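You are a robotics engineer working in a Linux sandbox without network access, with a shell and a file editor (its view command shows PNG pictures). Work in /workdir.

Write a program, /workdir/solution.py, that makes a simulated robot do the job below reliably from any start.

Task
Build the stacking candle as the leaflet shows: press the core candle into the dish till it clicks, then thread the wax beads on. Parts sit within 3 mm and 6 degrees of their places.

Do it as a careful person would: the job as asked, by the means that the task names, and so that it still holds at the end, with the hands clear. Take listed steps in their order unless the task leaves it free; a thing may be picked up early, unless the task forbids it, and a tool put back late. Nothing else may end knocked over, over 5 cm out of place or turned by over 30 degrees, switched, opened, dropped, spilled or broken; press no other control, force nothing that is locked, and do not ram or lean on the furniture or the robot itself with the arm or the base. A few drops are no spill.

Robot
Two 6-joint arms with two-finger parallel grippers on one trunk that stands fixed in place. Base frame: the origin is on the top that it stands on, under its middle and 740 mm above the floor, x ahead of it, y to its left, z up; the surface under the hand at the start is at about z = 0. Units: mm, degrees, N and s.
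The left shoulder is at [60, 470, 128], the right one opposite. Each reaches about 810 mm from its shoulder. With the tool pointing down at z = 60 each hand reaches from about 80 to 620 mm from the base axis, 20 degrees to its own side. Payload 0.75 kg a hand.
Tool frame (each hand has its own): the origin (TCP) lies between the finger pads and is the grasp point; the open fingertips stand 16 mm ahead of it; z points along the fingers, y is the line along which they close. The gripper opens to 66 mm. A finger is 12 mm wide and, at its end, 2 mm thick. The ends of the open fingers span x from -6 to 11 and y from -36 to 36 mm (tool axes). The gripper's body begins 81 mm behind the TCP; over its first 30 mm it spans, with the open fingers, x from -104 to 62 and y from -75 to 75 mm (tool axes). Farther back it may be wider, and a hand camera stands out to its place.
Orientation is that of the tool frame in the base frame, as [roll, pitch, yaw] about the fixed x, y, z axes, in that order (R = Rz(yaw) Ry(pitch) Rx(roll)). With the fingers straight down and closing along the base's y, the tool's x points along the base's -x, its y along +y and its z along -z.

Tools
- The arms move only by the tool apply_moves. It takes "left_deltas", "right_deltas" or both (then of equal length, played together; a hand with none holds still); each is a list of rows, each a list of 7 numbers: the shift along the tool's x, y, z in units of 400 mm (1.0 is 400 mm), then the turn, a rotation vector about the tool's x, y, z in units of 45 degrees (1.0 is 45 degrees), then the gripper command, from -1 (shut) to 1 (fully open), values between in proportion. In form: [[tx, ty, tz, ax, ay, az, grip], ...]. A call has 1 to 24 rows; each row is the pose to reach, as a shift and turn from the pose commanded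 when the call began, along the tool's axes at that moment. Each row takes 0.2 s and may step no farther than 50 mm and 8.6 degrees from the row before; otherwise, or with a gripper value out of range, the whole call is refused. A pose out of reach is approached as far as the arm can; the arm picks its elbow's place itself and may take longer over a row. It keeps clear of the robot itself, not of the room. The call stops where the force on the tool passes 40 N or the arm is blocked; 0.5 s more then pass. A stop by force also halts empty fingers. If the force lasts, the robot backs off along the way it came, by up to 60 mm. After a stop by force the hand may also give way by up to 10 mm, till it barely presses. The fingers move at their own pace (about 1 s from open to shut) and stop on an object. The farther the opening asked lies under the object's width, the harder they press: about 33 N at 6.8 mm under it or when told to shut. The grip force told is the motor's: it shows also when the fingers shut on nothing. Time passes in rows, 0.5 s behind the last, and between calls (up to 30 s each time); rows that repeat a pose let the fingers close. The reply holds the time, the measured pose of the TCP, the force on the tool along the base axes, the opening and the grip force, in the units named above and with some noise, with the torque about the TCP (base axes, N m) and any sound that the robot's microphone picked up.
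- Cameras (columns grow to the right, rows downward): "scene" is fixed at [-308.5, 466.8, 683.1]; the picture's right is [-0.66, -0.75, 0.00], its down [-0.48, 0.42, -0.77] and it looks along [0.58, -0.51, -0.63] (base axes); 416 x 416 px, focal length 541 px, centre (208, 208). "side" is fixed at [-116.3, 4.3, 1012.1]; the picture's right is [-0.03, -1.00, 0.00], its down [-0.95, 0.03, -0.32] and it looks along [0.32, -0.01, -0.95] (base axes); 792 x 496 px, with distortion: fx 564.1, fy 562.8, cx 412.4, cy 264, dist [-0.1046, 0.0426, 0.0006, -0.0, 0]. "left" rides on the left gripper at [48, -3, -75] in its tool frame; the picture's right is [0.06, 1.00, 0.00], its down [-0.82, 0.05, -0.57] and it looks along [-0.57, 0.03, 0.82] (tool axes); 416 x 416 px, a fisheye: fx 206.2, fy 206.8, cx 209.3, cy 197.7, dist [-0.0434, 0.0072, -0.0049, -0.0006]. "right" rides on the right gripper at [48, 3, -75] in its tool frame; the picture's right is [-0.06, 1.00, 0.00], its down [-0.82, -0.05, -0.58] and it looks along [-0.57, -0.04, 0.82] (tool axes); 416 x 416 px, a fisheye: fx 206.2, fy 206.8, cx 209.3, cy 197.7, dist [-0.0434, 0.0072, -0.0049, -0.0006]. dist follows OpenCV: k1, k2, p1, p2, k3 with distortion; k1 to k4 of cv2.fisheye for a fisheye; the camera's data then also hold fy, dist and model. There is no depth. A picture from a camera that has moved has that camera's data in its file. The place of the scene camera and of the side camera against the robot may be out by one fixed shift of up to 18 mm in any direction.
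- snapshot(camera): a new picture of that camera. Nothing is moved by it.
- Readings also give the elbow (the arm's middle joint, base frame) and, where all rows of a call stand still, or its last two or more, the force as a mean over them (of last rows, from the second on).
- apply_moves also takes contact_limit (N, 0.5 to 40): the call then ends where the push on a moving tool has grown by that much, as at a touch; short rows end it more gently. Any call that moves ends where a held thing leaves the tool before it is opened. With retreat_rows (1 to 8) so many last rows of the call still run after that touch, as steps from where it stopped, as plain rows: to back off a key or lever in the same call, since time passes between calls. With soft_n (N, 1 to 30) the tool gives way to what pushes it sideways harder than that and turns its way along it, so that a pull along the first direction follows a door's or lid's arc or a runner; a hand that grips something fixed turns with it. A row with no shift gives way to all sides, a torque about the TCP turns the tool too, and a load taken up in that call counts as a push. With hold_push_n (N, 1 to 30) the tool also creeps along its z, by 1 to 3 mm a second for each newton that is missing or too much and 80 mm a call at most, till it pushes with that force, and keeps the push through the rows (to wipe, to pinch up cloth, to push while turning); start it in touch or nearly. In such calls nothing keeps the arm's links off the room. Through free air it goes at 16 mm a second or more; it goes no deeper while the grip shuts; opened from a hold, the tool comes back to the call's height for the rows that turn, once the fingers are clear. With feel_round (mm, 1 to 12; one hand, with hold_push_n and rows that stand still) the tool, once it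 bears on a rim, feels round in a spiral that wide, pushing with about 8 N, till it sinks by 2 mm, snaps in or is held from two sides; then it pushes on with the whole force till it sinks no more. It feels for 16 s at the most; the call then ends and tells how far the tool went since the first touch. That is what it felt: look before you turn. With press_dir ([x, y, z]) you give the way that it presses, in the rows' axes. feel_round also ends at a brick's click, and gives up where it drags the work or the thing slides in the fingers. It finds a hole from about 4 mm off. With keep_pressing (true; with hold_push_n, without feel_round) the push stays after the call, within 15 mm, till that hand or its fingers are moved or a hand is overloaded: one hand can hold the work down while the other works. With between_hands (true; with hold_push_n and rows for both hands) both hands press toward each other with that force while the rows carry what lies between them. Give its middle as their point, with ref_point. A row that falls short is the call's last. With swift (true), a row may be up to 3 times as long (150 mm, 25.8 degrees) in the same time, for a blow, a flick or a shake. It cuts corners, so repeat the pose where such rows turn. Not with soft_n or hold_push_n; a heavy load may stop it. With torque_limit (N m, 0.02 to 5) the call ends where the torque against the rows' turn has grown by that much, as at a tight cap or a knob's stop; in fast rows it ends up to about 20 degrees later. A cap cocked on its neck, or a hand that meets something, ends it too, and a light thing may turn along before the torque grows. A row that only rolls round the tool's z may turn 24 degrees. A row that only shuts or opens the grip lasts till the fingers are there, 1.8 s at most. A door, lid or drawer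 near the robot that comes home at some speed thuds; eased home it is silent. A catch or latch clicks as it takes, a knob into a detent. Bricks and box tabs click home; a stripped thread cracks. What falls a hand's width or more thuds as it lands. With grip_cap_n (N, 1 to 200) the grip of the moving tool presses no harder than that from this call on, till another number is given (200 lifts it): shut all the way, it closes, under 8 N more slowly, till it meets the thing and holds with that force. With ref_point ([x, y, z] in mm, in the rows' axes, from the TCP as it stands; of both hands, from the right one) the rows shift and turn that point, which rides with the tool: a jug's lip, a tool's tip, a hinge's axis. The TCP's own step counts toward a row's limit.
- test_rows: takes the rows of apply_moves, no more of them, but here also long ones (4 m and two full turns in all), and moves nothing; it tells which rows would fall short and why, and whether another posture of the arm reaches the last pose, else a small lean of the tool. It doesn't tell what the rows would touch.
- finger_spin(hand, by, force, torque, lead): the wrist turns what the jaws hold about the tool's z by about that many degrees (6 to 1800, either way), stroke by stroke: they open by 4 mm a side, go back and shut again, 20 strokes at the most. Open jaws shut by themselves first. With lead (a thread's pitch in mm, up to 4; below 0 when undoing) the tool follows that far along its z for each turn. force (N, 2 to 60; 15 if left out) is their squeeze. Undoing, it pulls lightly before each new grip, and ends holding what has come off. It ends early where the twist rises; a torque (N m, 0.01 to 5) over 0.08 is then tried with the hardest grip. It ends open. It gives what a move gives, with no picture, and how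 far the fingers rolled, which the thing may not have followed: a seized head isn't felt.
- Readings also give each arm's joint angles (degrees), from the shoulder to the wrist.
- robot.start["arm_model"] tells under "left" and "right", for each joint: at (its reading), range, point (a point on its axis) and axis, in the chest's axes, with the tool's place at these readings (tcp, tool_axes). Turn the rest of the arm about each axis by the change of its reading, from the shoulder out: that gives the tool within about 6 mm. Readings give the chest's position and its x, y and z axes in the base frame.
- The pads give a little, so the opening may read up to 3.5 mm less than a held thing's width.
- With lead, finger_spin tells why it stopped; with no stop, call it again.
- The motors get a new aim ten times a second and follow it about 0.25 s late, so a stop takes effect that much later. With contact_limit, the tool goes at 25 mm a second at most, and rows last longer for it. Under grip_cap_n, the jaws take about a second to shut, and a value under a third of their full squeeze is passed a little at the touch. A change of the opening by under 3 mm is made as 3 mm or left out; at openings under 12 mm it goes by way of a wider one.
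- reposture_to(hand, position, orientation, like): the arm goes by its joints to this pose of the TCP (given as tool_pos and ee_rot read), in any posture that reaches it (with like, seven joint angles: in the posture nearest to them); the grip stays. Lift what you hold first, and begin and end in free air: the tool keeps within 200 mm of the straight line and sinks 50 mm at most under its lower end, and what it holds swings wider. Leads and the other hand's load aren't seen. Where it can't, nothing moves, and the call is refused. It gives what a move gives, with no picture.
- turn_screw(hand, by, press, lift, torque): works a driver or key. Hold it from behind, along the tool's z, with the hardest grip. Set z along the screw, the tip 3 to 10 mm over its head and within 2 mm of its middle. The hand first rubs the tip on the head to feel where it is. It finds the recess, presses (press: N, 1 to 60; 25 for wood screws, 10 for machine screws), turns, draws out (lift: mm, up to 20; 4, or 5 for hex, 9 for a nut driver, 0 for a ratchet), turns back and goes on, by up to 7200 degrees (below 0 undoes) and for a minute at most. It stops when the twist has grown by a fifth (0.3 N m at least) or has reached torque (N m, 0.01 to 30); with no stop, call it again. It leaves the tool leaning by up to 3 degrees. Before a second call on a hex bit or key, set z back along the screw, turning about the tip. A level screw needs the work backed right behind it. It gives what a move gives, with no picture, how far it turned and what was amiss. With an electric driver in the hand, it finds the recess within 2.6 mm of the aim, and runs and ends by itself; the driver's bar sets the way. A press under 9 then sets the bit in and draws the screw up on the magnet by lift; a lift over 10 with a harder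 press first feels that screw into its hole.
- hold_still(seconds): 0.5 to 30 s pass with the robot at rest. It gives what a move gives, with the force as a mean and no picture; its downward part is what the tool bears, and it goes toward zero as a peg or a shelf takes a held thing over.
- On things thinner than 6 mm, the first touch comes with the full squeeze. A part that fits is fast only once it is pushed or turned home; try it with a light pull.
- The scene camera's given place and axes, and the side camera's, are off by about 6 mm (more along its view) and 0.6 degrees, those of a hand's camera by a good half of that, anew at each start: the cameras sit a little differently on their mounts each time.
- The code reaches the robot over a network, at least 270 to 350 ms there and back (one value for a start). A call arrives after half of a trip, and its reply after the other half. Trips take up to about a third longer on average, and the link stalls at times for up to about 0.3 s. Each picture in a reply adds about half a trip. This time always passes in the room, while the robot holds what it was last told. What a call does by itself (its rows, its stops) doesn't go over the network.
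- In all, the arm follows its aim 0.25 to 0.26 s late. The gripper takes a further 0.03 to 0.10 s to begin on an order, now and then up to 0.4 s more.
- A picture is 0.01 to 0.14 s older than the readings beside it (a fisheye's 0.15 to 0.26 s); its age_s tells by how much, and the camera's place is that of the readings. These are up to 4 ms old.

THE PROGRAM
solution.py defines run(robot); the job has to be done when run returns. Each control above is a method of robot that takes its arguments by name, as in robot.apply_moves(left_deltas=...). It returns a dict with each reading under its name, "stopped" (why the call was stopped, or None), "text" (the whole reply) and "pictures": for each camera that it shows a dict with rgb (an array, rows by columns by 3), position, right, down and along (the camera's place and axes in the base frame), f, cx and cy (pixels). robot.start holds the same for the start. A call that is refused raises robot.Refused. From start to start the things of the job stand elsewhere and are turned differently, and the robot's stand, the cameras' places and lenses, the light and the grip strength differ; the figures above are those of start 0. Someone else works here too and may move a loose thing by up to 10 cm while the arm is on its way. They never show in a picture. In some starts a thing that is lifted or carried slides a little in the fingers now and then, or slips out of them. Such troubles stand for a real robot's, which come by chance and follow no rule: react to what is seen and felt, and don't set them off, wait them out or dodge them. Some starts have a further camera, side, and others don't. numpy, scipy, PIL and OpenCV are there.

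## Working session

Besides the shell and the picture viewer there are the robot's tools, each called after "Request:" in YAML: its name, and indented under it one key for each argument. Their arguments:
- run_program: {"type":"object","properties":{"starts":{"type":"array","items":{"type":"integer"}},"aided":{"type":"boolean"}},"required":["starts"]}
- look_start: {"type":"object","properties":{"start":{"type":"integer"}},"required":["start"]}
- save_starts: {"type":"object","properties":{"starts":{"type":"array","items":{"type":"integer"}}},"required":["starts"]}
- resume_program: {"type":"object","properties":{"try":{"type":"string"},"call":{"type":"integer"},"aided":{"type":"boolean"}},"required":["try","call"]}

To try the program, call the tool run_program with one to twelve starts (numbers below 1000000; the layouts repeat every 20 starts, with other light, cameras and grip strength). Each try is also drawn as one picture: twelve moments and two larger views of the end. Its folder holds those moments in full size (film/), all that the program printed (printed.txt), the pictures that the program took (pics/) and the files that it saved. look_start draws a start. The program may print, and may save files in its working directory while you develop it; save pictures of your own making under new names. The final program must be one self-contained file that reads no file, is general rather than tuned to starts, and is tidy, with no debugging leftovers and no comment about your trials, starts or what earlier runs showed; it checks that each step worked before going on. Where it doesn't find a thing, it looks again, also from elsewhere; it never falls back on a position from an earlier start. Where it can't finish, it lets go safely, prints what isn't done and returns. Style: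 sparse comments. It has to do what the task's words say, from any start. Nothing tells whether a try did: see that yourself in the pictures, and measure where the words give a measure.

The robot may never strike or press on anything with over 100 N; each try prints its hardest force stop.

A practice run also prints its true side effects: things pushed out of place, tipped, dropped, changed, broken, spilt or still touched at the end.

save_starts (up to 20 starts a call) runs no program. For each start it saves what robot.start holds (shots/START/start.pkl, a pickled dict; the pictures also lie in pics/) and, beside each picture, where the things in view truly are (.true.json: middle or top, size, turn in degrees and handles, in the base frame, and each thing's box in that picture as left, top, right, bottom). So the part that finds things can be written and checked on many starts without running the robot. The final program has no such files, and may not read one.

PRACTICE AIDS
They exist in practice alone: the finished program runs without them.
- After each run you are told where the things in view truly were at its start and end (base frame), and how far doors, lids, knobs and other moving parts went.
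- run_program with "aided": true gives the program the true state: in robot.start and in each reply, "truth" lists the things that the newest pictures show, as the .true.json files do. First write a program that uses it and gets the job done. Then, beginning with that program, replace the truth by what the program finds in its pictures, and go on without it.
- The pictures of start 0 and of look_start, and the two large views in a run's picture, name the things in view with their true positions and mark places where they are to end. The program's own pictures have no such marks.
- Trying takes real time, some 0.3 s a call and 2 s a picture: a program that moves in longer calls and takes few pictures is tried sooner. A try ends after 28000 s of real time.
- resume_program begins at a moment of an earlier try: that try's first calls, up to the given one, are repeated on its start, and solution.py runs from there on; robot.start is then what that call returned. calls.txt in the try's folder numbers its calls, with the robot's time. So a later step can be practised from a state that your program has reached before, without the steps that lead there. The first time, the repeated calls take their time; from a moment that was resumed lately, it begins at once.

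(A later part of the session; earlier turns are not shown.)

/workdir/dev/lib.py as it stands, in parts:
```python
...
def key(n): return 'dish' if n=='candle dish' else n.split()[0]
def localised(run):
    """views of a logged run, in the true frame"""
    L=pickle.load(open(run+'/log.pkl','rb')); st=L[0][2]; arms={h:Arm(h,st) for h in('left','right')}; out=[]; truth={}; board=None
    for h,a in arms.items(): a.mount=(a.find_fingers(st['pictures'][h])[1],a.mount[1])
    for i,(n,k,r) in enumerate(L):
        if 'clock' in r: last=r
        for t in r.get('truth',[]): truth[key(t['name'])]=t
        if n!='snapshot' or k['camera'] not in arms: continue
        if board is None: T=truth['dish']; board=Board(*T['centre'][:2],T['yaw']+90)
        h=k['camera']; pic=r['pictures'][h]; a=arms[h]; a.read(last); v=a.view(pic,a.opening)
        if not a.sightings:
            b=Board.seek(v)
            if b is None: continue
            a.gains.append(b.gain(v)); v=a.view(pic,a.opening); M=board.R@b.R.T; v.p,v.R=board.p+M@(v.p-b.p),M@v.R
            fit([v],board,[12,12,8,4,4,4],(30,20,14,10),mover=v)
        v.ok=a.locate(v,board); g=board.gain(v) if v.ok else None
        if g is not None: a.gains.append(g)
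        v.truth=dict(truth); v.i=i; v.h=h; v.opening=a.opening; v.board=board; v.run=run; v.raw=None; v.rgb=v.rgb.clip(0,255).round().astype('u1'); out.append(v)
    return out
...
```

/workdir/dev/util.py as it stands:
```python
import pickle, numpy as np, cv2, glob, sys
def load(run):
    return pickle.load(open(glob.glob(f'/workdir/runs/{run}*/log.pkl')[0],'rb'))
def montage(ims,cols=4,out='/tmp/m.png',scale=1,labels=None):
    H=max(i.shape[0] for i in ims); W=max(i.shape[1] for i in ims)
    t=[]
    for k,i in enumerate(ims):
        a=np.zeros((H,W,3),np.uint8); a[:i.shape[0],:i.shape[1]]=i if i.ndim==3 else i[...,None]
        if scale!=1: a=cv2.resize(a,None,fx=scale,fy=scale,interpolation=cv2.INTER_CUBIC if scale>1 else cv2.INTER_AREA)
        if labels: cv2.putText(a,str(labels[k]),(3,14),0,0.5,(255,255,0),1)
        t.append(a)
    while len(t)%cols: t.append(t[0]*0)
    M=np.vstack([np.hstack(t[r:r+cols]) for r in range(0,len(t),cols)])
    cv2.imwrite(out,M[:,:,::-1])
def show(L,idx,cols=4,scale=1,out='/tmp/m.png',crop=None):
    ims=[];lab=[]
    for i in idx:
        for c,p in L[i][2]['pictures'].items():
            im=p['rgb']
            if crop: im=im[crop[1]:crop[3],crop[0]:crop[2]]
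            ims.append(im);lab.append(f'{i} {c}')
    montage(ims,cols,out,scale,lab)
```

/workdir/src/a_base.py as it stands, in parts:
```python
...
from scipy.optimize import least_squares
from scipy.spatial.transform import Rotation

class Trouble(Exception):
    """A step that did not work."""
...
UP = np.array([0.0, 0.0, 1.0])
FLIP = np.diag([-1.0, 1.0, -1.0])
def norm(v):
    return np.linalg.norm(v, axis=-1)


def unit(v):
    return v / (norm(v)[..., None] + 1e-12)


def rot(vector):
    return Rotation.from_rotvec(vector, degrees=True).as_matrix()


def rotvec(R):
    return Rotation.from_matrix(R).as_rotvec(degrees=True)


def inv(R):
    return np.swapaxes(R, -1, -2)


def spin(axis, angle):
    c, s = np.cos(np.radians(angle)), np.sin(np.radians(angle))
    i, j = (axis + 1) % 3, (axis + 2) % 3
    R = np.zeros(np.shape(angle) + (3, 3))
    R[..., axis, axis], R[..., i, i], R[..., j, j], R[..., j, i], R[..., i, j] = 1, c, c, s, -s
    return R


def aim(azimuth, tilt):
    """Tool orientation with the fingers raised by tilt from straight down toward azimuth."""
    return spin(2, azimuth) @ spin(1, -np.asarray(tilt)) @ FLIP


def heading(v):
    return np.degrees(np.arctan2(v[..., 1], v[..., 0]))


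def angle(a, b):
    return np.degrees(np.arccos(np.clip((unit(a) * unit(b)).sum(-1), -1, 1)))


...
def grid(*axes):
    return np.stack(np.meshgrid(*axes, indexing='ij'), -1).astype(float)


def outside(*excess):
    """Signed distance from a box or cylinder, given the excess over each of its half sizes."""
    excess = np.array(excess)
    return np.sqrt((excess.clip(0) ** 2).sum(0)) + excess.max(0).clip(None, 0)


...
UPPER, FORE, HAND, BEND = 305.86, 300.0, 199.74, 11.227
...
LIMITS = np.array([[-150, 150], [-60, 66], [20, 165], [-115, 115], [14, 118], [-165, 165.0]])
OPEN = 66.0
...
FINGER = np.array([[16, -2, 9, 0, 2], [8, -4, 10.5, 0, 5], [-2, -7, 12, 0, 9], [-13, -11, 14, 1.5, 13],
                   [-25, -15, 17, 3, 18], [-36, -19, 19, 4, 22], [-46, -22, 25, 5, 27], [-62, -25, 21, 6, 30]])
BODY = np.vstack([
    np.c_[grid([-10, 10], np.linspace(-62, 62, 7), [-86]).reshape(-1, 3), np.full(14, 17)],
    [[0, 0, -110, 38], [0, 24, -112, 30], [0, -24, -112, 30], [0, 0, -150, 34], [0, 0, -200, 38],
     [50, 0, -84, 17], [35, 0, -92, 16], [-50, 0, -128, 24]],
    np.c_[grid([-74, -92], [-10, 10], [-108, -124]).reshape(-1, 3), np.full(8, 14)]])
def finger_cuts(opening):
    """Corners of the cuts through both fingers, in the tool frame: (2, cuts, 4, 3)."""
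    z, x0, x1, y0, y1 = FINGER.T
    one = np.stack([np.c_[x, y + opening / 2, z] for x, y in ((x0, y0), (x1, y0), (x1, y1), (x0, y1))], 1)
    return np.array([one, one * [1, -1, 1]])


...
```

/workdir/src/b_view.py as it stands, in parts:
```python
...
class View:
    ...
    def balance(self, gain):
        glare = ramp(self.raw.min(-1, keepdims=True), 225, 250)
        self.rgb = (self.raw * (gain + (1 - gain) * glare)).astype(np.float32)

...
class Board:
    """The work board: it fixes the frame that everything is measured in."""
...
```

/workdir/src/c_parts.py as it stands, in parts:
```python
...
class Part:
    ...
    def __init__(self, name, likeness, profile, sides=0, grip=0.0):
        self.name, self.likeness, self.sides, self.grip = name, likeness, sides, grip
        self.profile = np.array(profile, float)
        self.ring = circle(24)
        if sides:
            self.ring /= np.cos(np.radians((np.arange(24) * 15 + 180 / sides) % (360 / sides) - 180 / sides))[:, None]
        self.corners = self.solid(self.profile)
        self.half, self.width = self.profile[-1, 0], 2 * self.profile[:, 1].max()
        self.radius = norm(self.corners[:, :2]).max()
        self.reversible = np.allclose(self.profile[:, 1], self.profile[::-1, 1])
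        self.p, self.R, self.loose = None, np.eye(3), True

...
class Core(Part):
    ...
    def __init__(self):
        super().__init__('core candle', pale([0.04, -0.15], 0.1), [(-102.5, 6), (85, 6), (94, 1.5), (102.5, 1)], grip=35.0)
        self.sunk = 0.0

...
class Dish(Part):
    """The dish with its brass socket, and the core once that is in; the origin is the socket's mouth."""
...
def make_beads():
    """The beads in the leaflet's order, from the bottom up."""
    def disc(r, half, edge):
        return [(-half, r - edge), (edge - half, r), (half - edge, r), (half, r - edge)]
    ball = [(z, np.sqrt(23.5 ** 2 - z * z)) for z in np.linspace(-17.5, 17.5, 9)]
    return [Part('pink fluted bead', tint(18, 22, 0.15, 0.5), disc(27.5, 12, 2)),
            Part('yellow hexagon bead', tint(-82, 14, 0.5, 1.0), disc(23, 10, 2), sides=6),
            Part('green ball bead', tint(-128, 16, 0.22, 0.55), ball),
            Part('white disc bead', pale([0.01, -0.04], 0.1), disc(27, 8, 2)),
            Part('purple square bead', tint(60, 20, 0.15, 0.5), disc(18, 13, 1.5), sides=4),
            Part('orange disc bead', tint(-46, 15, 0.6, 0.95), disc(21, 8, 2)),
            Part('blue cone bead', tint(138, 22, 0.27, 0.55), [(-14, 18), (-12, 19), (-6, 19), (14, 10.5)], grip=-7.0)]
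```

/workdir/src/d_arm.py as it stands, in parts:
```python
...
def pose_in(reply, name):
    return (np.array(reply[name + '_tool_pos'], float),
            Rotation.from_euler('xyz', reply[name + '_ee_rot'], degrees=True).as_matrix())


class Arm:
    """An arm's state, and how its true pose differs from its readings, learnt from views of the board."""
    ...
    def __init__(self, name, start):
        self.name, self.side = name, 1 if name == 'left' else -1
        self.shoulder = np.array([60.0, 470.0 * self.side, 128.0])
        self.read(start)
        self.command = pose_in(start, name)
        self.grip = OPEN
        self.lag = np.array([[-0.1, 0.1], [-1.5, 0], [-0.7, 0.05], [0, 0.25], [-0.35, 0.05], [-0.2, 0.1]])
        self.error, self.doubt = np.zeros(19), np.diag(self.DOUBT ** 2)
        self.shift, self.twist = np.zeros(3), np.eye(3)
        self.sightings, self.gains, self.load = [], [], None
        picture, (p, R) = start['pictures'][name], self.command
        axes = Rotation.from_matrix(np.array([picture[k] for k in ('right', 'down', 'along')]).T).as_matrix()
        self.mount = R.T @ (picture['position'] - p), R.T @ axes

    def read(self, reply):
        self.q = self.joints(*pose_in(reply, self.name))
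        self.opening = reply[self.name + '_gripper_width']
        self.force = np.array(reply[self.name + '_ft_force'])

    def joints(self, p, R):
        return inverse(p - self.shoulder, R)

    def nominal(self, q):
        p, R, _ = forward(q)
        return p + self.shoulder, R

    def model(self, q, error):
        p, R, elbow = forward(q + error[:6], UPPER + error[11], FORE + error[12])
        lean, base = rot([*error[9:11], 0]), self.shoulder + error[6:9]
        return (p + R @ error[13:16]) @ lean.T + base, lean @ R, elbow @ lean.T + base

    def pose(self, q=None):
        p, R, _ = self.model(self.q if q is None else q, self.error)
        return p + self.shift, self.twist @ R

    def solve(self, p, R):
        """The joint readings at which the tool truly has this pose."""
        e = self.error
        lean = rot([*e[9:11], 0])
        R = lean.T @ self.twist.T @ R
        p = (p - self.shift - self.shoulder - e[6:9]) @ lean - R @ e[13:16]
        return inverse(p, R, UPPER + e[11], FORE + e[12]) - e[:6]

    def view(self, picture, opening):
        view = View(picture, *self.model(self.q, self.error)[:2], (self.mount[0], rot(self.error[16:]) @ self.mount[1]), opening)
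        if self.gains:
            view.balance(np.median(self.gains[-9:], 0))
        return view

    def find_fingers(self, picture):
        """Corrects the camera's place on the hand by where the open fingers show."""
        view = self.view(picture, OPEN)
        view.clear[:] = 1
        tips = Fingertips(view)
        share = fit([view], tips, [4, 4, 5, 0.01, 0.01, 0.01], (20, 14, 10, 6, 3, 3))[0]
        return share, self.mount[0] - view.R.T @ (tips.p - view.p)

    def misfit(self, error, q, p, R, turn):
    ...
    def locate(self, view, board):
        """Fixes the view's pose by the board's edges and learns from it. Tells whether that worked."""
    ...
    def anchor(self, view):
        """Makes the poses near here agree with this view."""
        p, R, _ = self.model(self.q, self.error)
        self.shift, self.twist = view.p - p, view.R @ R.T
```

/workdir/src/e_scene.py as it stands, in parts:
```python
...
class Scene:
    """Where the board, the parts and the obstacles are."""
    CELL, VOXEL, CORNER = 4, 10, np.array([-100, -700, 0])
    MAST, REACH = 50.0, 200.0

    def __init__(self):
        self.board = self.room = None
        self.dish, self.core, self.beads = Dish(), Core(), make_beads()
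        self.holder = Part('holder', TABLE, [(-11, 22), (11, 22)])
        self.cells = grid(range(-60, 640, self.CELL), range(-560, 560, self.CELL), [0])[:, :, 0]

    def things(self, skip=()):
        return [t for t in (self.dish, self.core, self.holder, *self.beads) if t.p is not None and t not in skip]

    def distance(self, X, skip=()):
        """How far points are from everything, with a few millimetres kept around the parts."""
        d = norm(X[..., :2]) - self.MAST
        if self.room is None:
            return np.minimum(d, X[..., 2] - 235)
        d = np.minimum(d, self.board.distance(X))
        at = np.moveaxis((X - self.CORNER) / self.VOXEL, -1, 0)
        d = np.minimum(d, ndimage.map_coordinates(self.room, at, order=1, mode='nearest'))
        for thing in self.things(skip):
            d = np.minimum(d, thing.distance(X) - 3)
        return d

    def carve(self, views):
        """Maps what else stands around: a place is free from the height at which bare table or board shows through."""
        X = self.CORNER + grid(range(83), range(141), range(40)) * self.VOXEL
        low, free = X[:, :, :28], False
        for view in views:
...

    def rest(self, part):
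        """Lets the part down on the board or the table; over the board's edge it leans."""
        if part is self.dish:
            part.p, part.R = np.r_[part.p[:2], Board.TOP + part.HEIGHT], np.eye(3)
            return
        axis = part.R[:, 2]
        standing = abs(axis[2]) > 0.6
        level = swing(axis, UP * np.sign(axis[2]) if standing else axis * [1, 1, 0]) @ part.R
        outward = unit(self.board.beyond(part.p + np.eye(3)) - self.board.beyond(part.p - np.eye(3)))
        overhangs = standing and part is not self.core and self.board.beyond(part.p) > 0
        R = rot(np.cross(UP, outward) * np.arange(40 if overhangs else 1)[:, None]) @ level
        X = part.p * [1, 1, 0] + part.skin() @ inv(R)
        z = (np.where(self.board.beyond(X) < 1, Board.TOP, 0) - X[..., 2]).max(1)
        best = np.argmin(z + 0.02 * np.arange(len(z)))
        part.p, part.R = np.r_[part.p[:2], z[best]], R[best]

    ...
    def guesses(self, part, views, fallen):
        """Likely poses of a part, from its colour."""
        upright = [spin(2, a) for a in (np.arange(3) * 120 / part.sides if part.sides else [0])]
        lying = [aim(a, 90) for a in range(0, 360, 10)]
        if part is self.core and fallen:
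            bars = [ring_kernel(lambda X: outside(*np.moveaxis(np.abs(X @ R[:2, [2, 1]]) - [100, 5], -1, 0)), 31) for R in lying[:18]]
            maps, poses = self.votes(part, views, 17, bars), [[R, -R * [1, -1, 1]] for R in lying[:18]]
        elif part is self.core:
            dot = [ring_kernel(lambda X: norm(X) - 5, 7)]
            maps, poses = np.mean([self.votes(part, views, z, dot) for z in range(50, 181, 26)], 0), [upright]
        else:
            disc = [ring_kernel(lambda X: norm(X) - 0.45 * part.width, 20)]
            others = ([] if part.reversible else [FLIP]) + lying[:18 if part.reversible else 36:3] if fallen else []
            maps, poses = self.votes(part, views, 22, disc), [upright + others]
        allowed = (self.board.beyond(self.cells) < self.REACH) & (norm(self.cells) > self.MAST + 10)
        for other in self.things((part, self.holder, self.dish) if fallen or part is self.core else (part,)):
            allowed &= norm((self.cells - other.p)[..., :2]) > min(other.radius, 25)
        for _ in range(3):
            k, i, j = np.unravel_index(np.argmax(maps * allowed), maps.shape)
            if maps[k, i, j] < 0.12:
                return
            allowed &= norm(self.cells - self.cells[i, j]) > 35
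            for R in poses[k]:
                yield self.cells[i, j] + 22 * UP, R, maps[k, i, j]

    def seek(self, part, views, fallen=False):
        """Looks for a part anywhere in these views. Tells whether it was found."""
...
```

View /tmp/m.png

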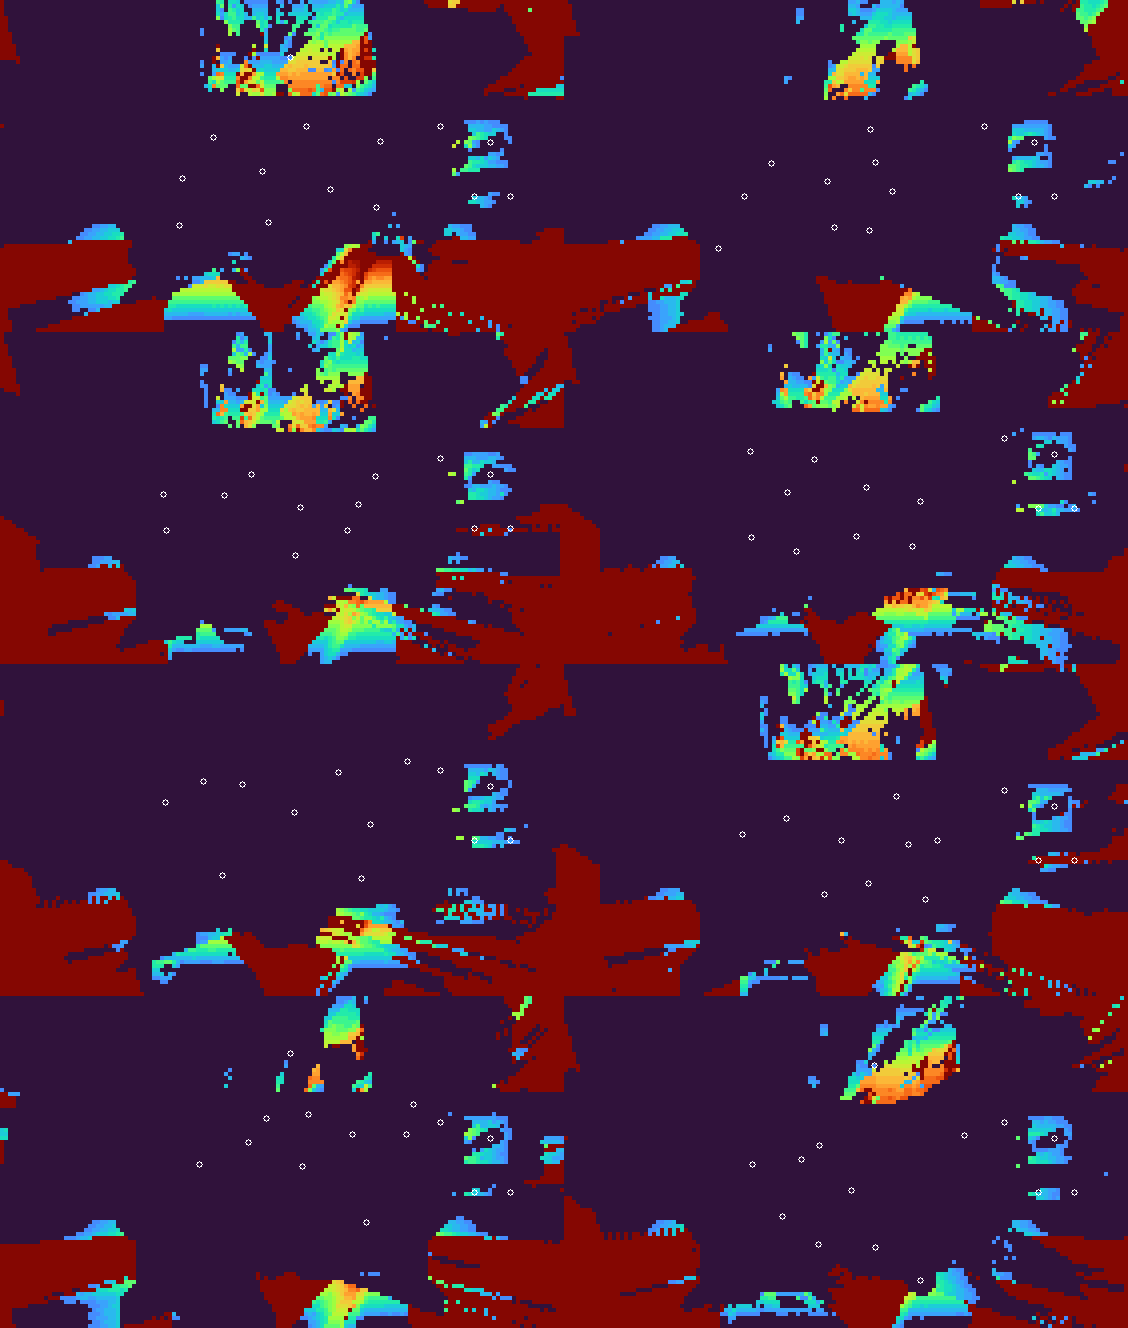

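```bash
cd /workdir; python - <<'E'
s=open('/workdir/src/e_scene.py').read()
a=s.index('    def distance(self, X, skip=()):'); b=s.index('    def rest(self, part):')
s=s[:a]+'''    def distance(self, X, skip=()):
        """How far points are from the mast and the parts."""
        return np.min([norm(X[..., :2] - self.mast) - self.MAST] + [t.distance(X) for t in self.things(skip)], 0)

    def leeway(self, X):
        """How far points are from where other things may stand: behind the board and beyond its ends."""
        over = (X - self.board.p) @ self.board.R
        behind, beside = over[..., 0] - Board.HALF[0], np.abs(over[..., 1]) - Board.HALF[1]
        return np.minimum(outside(25 - behind, X[..., 2] - 270), outside(30 - beside, X[..., 2] - 170))

    def clearance(self, X, skip=()):
        if self.core.p is None and self.dish.p is None:
            return np.minimum(self.distance(X), X[..., 2] - 240)
        return np.min([self.distance(X, skip), self.board.distance(X), self.leeway(X)], 0)

'''+s[b:]
s=s.replace("""    CELL, VOXEL, CORNER = 4, 10, np.array([-100, -700, 0])
    MAST, REACH = 50.0, 200.0
""","""    CELL, MAST, REACH = 4, 55.0, 220.0
""").replace("self.board = self.room = None","self.board, self.mast = None, np.zeros(2)").replace("(norm(self.cells) > self.MAST + 10)","(norm(self.cells[..., :2] - self.mast) > self.MAST + 5)")
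open('/workdir/src/e_scene.py','w').write(s)

s=open('/workdir/src/c_parts.py').read()
s=s.replace("(102.5, 1)], grip=35.0)","(102.5, 1)])\n        self.grips = np.arange(8, 49, 10)")
s=s.replace("self.name, self.likeness, self.sides, self.grip = name, likeness, sides, grip","self.name, self.likeness, self.sides = name, likeness, sides\n        self.grips = grip + np.arange(0, 8, 1.25)")
s=s.replace("grip=-7.0","grip=-5.0")
open('/workdir/src/c_parts.py','w').write(s)

s=open('/workdir/src/d_arm.py').read()
s=s.replace('''    def view(self, picture, opening):''','''    def slack(self, q):
        """Degrees left to the nearest joint limit; the elbow may not swing far out to the side either."""
        sideways = self.side * 300 * np.sin(np.radians(q[..., :2])).prod(-1)
        return np.minimum(np.minimum(q - LIMITS[:, 0], LIMITS[:, 1] - q).min(-1), (85 - sideways) / 4)

    def spheres(self, q, opening, loaded=True):
        """Middles and radii of spheres that cover the hand, its load and the forearm."""
        p, R, elbow = self.model(q, self.error)
        hand = [np.c_[finger_cuts(opening).reshape(-1, 3), np.zeros(8 * len(FINGER))], BODY + [0, 0, 0, 3]]
        if self.load and loaded:
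            balls = self.load.balls()
            hand.append(np.c_[self.held[0] + balls[:, :3] @ self.held[1].T, balls[:, 3]])
        hand, wrist = np.vstack(hand), (p - R[..., 2] * HAND)[..., None, :]
        forearm = wrist + (elbow[..., None, :] - wrist) * np.linspace(0.15, 0.75, 4)[:, None]
        X = np.concatenate([p[..., None, :] + hand[:, :3] @ inv(R), forearm], -2)
        return X + self.shift, np.r_[hand[:, 3], np.full(4, 40)]

    def take(self, part, p, R):
        """Notes how the part sits in the hand, whose pose is given."""
        self.load, self.held = part, (R.T @ (part.p - p), R.T @ part.R)

    def view(self, picture, opening):''')
s=s.replace("self.sightings, self.gains, self.load = [], [], None","self.sightings, self.gains = [], []\n        self.load = self.held = None\n        self.synced = self.parked = False")
open('/workdir/src/d_arm.py','w').write(s)
E
cat > src/f_motion.py <<'E'


# ---------------------------------------------------------------- moving and looking

class Slip(Trouble):
    """The part has left the fingers."""


class Rig:
    """The robot with its soft arms, and the moves and looks that it can make."""
    CLOSE = np.array([0.12, 0.15, 0.15, 0.4, 0.25, 0.5])
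    MARGIN = 30.0

    def __init__(self, robot):
        self.robot, self.scene = robot, Scene()
        self.arms = [Arm(name, robot.start) for name in ('left', 'right')]
        self.random = np.random.default_rng(0)
        self.sounds = []

    def call(self, arm, tool, **arguments):
        reply = getattr(self.robot, tool)(**arguments)
        for each in self.arms:
            each.read(reply)
            if reply['stopped']:
                each.command, each.synced = pose_in(reply, each.name), False
        self.sounds.append(str(reply.get('heard') or ''))
        if arm.load and arm.opening < 0.6 * arm.load.width:
            raise Slip(f'the {arm.load.name} left the fingers')
        if reply['stopped']:
            raise Trouble(f'the {arm.name} arm was stopped: {reply["stopped"]}')
        return reply

    def play(self, arm, commands, **options):
        """Commands these joint angles, one to a row."""
        (p0, R0), (p, R) = arm.command, arm.nominal(np.array(commands))
        rows = np.c_[(p - p0) @ R0 / 400, rotvec(R0.T @ R) / 45, np.full(len(p), 2 * arm.grip / OPEN - 1)]
        arm.command, arm.parked = (p[-1], R[-1]), False
        return self.call(arm, 'apply_moves', **{arm.name + '_deltas': rows.tolist()}, **options)

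    def set_grip(self, arm, opening):
        arm.grip = min(opening, OPEN)
        self.play(arm, [arm.joints(*arm.command)] * 4)

    def sync(self, arm, p, R):
        """A short move by the joints, after which the commanded pose is known exactly."""
        arm.command, arm.synced = (p, R), True
        angles = Rotation.from_matrix(R).as_euler('xyz', degrees=True)
        self.call(arm, 'reposture_to', hand=arm.name, position=p.tolist(), orientation=angles.tolist(), like=arm.angles)

    def drive(self, arm, aims, insist=False, free=True):
        """Leads the joints through these readings, commanding each one ahead by what it trails."""
        start, command = arm.q, arm.joints(*arm.command)
        low, high = arm.lag.T
        if insist:
            low, high = np.minimum(low, command - start), np.maximum(high, command - start)
        held, way, commands = start, np.zeros(6), [command]
        for q in aims:
            moving = np.abs(q - held) > self.CLOSE
            held, way = np.where(moving, q, held), np.where(moving, np.sign(q - held), way)
            commands.append(np.where(way == 0, command, q + np.where(way > 0, high, low)))
        self.play(arm, ndimage.uniform_filter1d(commands + commands[-1:], 3, axis=0, mode='nearest'))
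        if free:
            for j in np.flatnonzero((arm.q - start) * way > 0.25):
                known = arm.lag[j, int(way[j] > 0)]
                arm.lag[j, int(way[j] > 0)] += 0.4 * np.clip(commands[-1][j] - arm.q[j] - known, -0.5, 0.5)

    def follow(self, arm, path, pace, free=True):
        p, R = arm.nominal(path)
        steps = np.maximum(norm(np.diff(p, axis=0)) / pace, norm(rotvec(R[1:] @ inv(R[:-1]))) / 6.5)
        way = np.r_[0, np.cumsum(steps + 1e-6)]
        calls = int(way[-1] / 13) + 1
        for k in range(calls):
            t = np.linspace(0, 1, int(1.5 * way[-1] / calls) + 3)[1:]
            at = (k + t * t * (3 - 2 * t)) * way[-1] / calls
            self.drive(arm, np.array([np.interp(at, way, joint) for joint in path.T]).T, free=free)

    def reach(self, arm, p, R, pace=15, settle=0, free=True):
        """Moves the tool in a straight line to this true pose."""
        (p0, R0), t = arm.pose(), np.linspace(0, 1, 12)[:, None]
        path = arm.solve(p0 + (p - p0) * t, rot(rotvec(R @ R0.T) * t) @ R0)
        if arm.slack(path).min() < min(-3, arm.slack(arm.q) - 0.5):
            raise Trouble(f'a pose is out of the {arm.name} arm\'s reach')
        if (np.abs(path[-1] - arm.q) > self.CLOSE).any():
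            self.follow(arm, path, pace, free)
        for _ in range(settle):
            if (np.abs(path[-1] - arm.q) > self.CLOSE).any() and norm(arm.pose()[0] - p) > 0.7:
                self.drive(arm, path[[-1, -1]], insist=True, free=free)

    def route(self, arm, goal):
        """The corners of a way by the joints that keeps clear of everything."""
        opening = arm.opening if arm.load else max(arm.grip, arm.opening)
        ends, radii = arm.spheres(np.array([arm.q, goal]), opening)
        room = self.scene.clearance(ends, [arm.load]) - radii
        slack = min(arm.slack(arm.q), arm.slack(goal), 0) - 1

        def clear(q, margin):
            X = arm.spheres(q, opening)[0]
            wanted = np.minimum(margin, (room[:, None] - 2 + margin / 150 * norm(X - ends[:, None])).min(0))
            return (self.scene.clearance(X, [arm.load]) - radii > wanted).all(-1) & (arm.slack(q) > slack)

        for margin in (self.MARGIN, self.MARGIN / 2, self.MARGIN / 4):
            nodes = arm.q + (goal - arm.q) * self.random.uniform(-0.3, 1.3, (300, 1)).clip(0, 1)
            nodes += self.random.normal(0, [12, 15, 15, 15, 15, 15], (300, 6)) * self.random.uniform(0.3, 1.5, (300, 1))
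            nodes = np.vstack([arm.q, goal, nodes[clear(nodes, margin * 1.3)]])
            cost = norm((nodes[:, None] - nodes) * [1, 1, 1, 0.4, 0.5, 0.3]) + 12
            for _ in range(400):
                before, way = dijkstra(cost, indices=1, return_predecessors=True)[1], [0]
                while before[way[-1]] >= 0:
                    way.append(before[way[-1]])
                if way[-1] != 1:
                    break
                for a, b in zip(way, way[1:]):
                    if not clear(np.linspace(nodes[a], nodes[b], int(cost[a, b] / 1.5)), margin).all():
                        cost[a, b] = cost[b, a] = 0
                        break
                else:
                    return nodes[way[1:]]
        raise Trouble(f'the {arm.name} arm finds no clear way')

    def travel(self, arm, p, R):
        for other in self.arms:
            if other is not arm and not other.parked:
                self.park(other)
        self.go(arm, p, R)

    def go(self, arm, p, R):
        if not arm.synced:
            self.sync(arm, *arm.command)
        arm.shift, arm.twist = np.zeros(3), np.eye(3)
        for corner in self.route(arm, arm.solve(p, R)):
            self.follow(arm, np.linspace(arm.q, corner, 30), 25 if arm.load else 35)

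    def park(self, arm):
        self.go(arm, np.array([330.0, 400.0 * arm.side, 320.0]), aim(-25 * arm.side, 10))
        arm.parked = True

    def rise(self, arm):
        """Lifts the hand from where it starts, leaning it outward as far as that needs."""
        p, R = pose_in(self.robot.start, arm.name)
        p[2] = max(p[2], 310)
        poses = rot(unit(np.cross(p - arm.shoulder, UP)) * np.arange(0, 51, 5)[:, None]) @ R
        self.sync(arm, p, poses[np.argmax(arm.slack(arm.joints(p, poses)).clip(None, 5))])

    def align(self, arm, picture):
        """Finds the board in an arm's first picture. The very first one fixes the frame."""
        view = arm.view(picture, arm.opening)
        seen = Board.seek(view)
        gain = seen and seen.gain(view)
        if gain is None:
            return None
        view.balance(gain)
        if self.scene.board is None and fit([view], seen, [15, 15, 0.01, 0.01, 0.01, 3], (30, 20))[1] < 5:
            return None
        board = self.scene.board = self.scene.board or seen
        turn = board.R @ seen.R.T
        view.p, view.R = board.p + turn @ (view.p - seen.p), turn @ view.R
        fit([view], board, [12, 12, 8, 4, 4, 4], (30, 20, 14, 10), mover=view)
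        return view

    def look(self, arm):
        """A picture from the hand's camera, placed by the board's edges; None till the board has been seen."""
        picture = self.robot.snapshot(camera=arm.name)['pictures'][arm.name]
        if arm.opening > OPEN - 1 and len(arm.mounts) < 5:
            arm.find_fingers(picture)
        view = arm.view(picture, arm.opening) if arm.sightings else self.align(arm, picture)
        if view and arm.locate(view, self.scene.board):
            arm.anchor(view)
            gain = self.scene.board.gain(view)
            arm.gains += [] if gain is None else [gain]
        elif arm.sightings:
            view.p, view.R = arm.pose()
        return view if arm.sightings else None
E
python - <<'E'
s=open('/workdir/src/d_arm.py').read()
s=s.replace("""        share = fit([view], tips, [4, 4, 5, 0.01, 0.01, 0.01], (20, 14, 10, 6, 3, 3))[0]
        return share, self.mount[0] - view.R.T @ (tips.p - view.p)
""","""        if fit([view], tips, [4, 4, 5, 0.01, 0.01, 0.01], (20, 14, 10, 6, 3, 3))[0] > 0.55:
            self.mounts.append(self.mount[0] - view.R.T @ (tips.p - view.p))
            self.mount = np.median(self.mounts, 0), self.mount[1]
""").replace("self.sightings, self.gains = [], []","self.sightings, self.gains, self.mounts = [], [], []")
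s=s.replace("""        self.mount = R.T @ (picture['position'] - p), R.T @ axes
""","""        self.mount = R.T @ (picture['position'] - p), R.T @ axes
        self.find_fingers(picture)
""").replace("""        self.opening = reply[self.name + '_gripper_width']
""","""        self.angles, self.opening = list(reply[self.name + '_joint angles']), reply[self.name + '_gripper_width']
""")
open('/workdir/src/d_arm.py','w').write(s)
s=open('/workdir/src/a_base.py').read()
s=s.replace("from scipy.spatial","from scipy.sparse.csgraph import dijkstra\nfrom scipy.spatial")
open('/workdir/src/a_base.py','w').write(s)
s=open('/workdir/dev/lib.py').read()
s=s.replace("    for h,a in arms.items(): a.mount=(a.find_fingers(st['pictures'][h])[1],a.mount[1])\n","")
open('/workdir/dev/lib.py','w').write(s)
E
cat > src/g_plan.py <<'E'


# ---------------------------------------------------------------- choosing grips

class Planner(Rig):
    """Chooses the arm and the grip with which a part can be both picked up and put in its place."""
    PAD = np.array([3.5, 0, 9.5])
    BACK, LIFT = 75.0, 60.0

    def rate(self, arm, p, R, opening, part, spare=3.0):
        """The cost of each row of tool poses, endless where one is out of reach or touches something."""
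        q = arm.solve(p, R)
        slack = arm.slack(q).min(-1)
        cost, able = np.full(len(q), np.inf), slack > spare
        if able.any():
            X, radii = arm.spheres(q[able], opening, loaded=False)
            ground, near, leeway = ((d - radii).min((1, 2)) for d in (
                self.scene.board.distance(X), self.scene.distance(X, [part]), self.scene.leeway(X)))
            cost[able] = (3 * np.exp(-slack[able] / 9) + 3 * np.exp(-near.clip(0) / 8) + (15 - leeway).clip(0) / 20
                          + np.where((ground > 1.5) & (near > 3), 0, np.inf))
        return cost

    def opening_for(self, part):
        return min(part.width + 22, OPEN)

    def heights(self, part):
        """The heights of the part's middle between which it has to come straight down onto its place."""
        mouth = self.scene.dish.p[2]
        if part is self.scene.core:
            return mouth + part.half + 25, mouth + part.half - Dish.DEPTH - 12
        tip = mouth - Dish.DEPTH + 2 * self.scene.core.half
        return tip + part.half + 22, max(self.seat(part), tip - 100)

    def seat(self, bead):
        beads = self.scene.beads
        return self.scene.dish.p[2] + sum(2 * b.half for b in beads[:beads.index(bead)]) + bead.half

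    def placing(self, arm, part, held, spare=3.0):
        """The best turn of the part over the dish for this grip, with its cost."""
        turns = np.arange(0, 360, 7.5)
        Q = self.scene.board.R @ spin(2, turns)
        R = (Q @ held[1].T)[:, None]
        middles = self.scene.dish.p * [1, 1, 0] + np.linspace(*self.heights(part), 3)[:, None] * UP
        cost = self.rate(arm, middles - R @ held[0], R, self.opening_for(part), part, spare)
        if part.sides:
            cost += 2.5 * (turns % (360 / part.sides) != 0)
        return cost.min(), Q[cost.argmin()]

    def plan(self, part):
        """The arm, and the part's pose in that hand (and the part's axes that this is meant for)."""
        step = 360 / part.sides if part.sides else 15
        options = []
        for axes in [part.R] + [part.R @ FLIP] * part.reversible:
            for tilt in (20, 28, 34, 40, 45, 55, 65, -25, -40):
                azimuth, grip = grid(np.arange(90, 450, step), part.grips).reshape(-1, 2).T
                turn = inv(aim(azimuth, tilt))
                offset = self.PAD - turn[..., 2] * grip[:, None]
                R = (axes @ inv(turn))[:, None]
                p = part.p - (R @ offset[:, None, :, None])[..., 0]
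                p = np.concatenate([p, p - R[..., 2] * self.BACK / 2, p - R[..., 2] * self.BACK, p + UP * self.LIFT], 1)
                for arm in self.arms:
                    cost = self.rate(arm, p, R, self.opening_for(part), part)
                    cost += 1.5 * (grip - part.grips[0]) / np.ptp(part.grips) + abs(tilt - 40) / 15
                    cost += norm(arm.solve(p[:, 2], R[:, 0]) - arm.q).clip(0, 40) / 60
                    k = cost.argmin()
                    if np.isfinite(cost[k]):
                        held = offset[k], turn[k]
                        options.append((cost[k] + self.placing(arm, part, held)[0], arm, held, axes))
        cost, *best = min(options, key=lambda option: option[0], default=[np.inf])
        if not np.isfinite(cost):
            raise Trouble(f'there is no way to take the {part.name} and put it in its place')
        self.dbg = cost
        arm, held, part.R = best
        return arm, held
E
cat > dev/t21.py <<'E'
from lib import *
import json
class Fake:
    def __init__(s,st): s.start=st
def truth_scene(s):
    T={}; posts=[]
    for f in glob.glob(f'/workdir/shots/{s}/pics/*.true.json'):
        for t in json.load(open(f))['things']:
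            T[key(t['name'])]=t
            if 'post' in t['name']: posts.append(t['centre'])
    P=Planner(Fake(pickle.load(open(f'/workdir/shots/{s}/start.pkl','rb')))); S=P.scene
    S.board=Board(*T['dish']['centre'][:2],T['dish']['yaw']+90)
    for part in [S.dish,S.core]+S.beads:
        t=T[key(part.name)]; part.p=np.array(t['centre'],float); part.R=spin(2,t['yaw']+(30 if part.sides==6 else 0)); S.rest(part)
    S.holder.p=S.core.p*[1,1,0]+22*UP
    py=posts[0][1]; px=max(p[0] for p in posts); px=408 if px in(408,348,288,228) else 458
    for a in P.arms: a.q=a.solve(np.array([330.0, 400.0 * a.side, 320.0]), aim(-25 * a.side, 10))
    return P,np.array([[px-60*k,py] for k in range(4)])
def postgap(X,r,posts): return min((outside(norm(X[...,:2]-p)-11,X[...,2]-150)-r).min() for p in posts)
if __name__=='__main__':
  for s in range(20):
    P,posts=truth_scene(s); S=P.scene; o=f'{s:2d} {posts[0]}'; t0=time.time()
    for part in [S.core]+S.beads:
        try: arm,held=P.plan(part)
        except Trouble as e: o+=f' {part.name[:3]}:NONE'; part.p=None; continue
        R=part.R@held[1].T; p=part.p-R@held[0]; q=arm.solve(np.array([p,p-75*R[:,2],p+60*UP]),R); X,r=arm.spheres(q,60)
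        c,Q=P.placing(arm,part,held); R2=Q@held[1].T; g=postgap(X,r,posts)
        o+=f' {part.name[:2]}:{arm.name[0]}{heading(R[:,2]):.0f}/{angle(held[1][:,2],-UP):.0f}>{heading(R2[:,2]):.0f} c{P.dbg:.0f}'+(f' P{g:.0f}' if g<30 else '')
        if part is S.core: S.dish.core=part; part.p=S.dish.p+84.5*UP
        else: part.p=np.r_[S.dish.p[:2],P.seat(part)]; part.R=np.eye(3)
    print(o,round(time.time()-t0,1))
E
cd dev; python t21.py
```

```text
 0 [ 408. -395.] co:l23/40>1 c1 pi:r-81/45>23 c3 ye:r-3/40>23 c1 gr:r122/40>31 c2 wh:l167/40>-7 c2 pu:l-100/45>-7 c6 or:l40/40>-7 c3 bl:r11/40>98 c2 2.0
 1 [ 408. -395.] co:l16/40>-22 c1 pi:r-71/40>9 c1 ye:l40/45>-29 c6 gr:r-16/40>8 c1 wh:l61/34>-37 c5 pu:r-73/28>91 c3 or:r146/40>8 c2 bl:l21/40>-29 c2 2.2
 2 [ 458. -395.] co:l15/40>-98 c1 pi:r-46/45>8 c3 P16 ye:l37/40>-90 c2 gr:r4/40>8 c2 wh:l-166/40>-22 c2 pu:r-71/40>-0 c3 or:l79/40>-30 c5 bl:r-18/40>7 c2 1.7
 3 [ 408. -395.] co:l19/40>-3 c1 pi:r-69/45>19 c3 ye:r172/40>34 c1 gr:l25/40>-11 c1 wh:l96/40>-11 c4 pu:r13/40>94 c3 or:l-156/40>-11 c3 bl:l-84/40>-11 c5 2.0
 4 [ 408. -395.] co:l21/40>-9 c1 pi:r-33/40>111 c1 ye:r-12/40>96 c1 gr:r-13/40>111 c1 wh:l46/40>-17 c2 pu:r-81/40>96 c3 or:l-127/40>-16 c3 bl:r128/40>21 c2 2.1
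 5 [ 408. -395.] co:l12/40>-26 c1 pi:r-37/40>4 c1 ye:l96/40>-33 c3 gr:r-168/40>4 c1 wh:l70/40>-108 c7 pu:r-22/45>-3 c5 P14 or:l1/40>-33 c3 bl:r-25/40>5 c4 P8 1.8
 6 [ 408. -345.] co:l23/40>1 c1 pi:r-32/40>23 c1 ye:l48/40>-22 c2 gr:r-7/40>23 c1 wh:l85/40>-7 c4 pu:r-46/40>98 c5 P18 or:l47/40>-7 c3 bl:r24/40>30 c3 1.8
 7 [ 408. -395.] co:l11/40>-124 c1 pi:r-47/55>124 c4 ye:l-170/40>-34 c2 gr:r-167/40>18 c1 wh:l37/40>-19 c2 pu:r151/40>-4 c3 or:l-159/40>-19 c3 bl:l-48/28>-42 c4 2.1
 8 [ 408. -345.] co:l27/40>-3 c1 pi:r-101/45>110 c4 ye:l96/40>-93 c4 gr:r6/40>27 c1 wh:l-90/40>-10 c5 pu:r-45/40>87 c5 P25 or:l28/40>-11 c3 bl:r-15/40>102 c2 1.8
 9 [ 408. -395.] co:l17/40>-118 c1 pi:r-47/40>9 c1 ye:l140/40>-28 c1 gr:r-38/40>10 c1 wh:l25/40>-20 c2 pu:r-136/40>2 c3 or:l-128/28>-73 c4 bl:r-39/40>10 c4 P8 2.1
10 [ 408. -345.] co:l25/40>3 c1 pi:r8/40>25 c1 ye:l39/40>-20 c1 gr:r145/40>107 c1 wh:r101/34>100 c4 pu:r-23/28>100 c4 or:l120/40>-5 c10 bl:r125/40>32 c2 2.1
11 [ 408. -395.] co:l28/40>-2 c1 pi:r-27/40>20 c1 ye:l16/40>-92 c4 gr:l-137/40>-9 c2 wh:l80/40>-9 c2 pu:r-147/40>88 c5 or:l41/40>-10 c3 bl:r167/40>28 c2 2.1
12 [ 408. -395.] co:l11/40>-117 c1 pi:r5/40>11 c1 ye:l38/40>-34 c2 gr:r157/40>11 c1 wh:l10/40>-19 c2 pu:r-37/40>-4 c3 or:l67/40>-27 c4 bl:r141/55>3 c3 2.2
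13 [ 408. -395.] co:l10/40>-110 c1 pi:l-124/40>-28 c3 ye:l87/40>-35 c5 gr:r-7/40>10 c1 wh:l77/40>-28 c6 pu:r-78/34>-5 c4 or:l3/40>-102 c3 bl:r-7/40>2 c2 2.1
14 [ 408. -345.] co:l13/40>-9 c1 pi:r24/34>20 c3 ye:l28/40>-32 c2 gr:r108/40>20 c1 wh:l-146/40>-17 c2 pu:r-167/40>88 c6 P12 or:l41/40>-17 c3 bl:l-139/40>-17 c2 2.0
15 [ 408. -395.] co:l21/40>-2 c1 pi:r-35/40>111 c1 ye:l51/34>-99 c2 gr:r-174/40>111 c1 wh:l34/40>-9 c3 pu:r-21/40>81 c7 or:l-114/40>-9 c4 bl:r37/34>36 c5 2.1
16 [ 408. -395.] co:l4/40>-109 c1 pi:r-31/40>4 c1 ye:r95/40>94 c2 gr:l-116/40>-101 c1 wh:l-171/40>-26 c2 pu:r-81/40>4 c4 or:l86/40>-34 c7 bl:r108/40>4 c2 1.9
17 [ 458. -395.] co:l11/40>-102 c1 pi:r-6/40>11 c1 ye:l-81/40>-94 c4 gr:r-19/40>11 c1 wh:l85/40>-102 c5 pu:l-126/40>-94 c3 or:l30/40>-94 c3 bl:r-118/40>11 c2 1.7
18 [ 408. -395.] co:l4/40>-26 c1 pi:r-165/40>4 c1 ye:r12/40>94 c2 gr:r-60/40>4 c1 wh:l47/40>-101 c2 pu:r-94/40>4 c6 P14 or:l-17/40>-33 c3 bl:r83/40>4 c5 1.8
19 [ 458. -395.] co:l0/40>-98 c1 pi:r132/40>8 c1 ye:l44/40>-30 c1 gr:l-173/40>-90 c1 wh:l70/40>-30 c4 pu:l-98/40>-90 c3 or:l72/40>-90 c6 bl:r-93/40>7 c2 1.8
```

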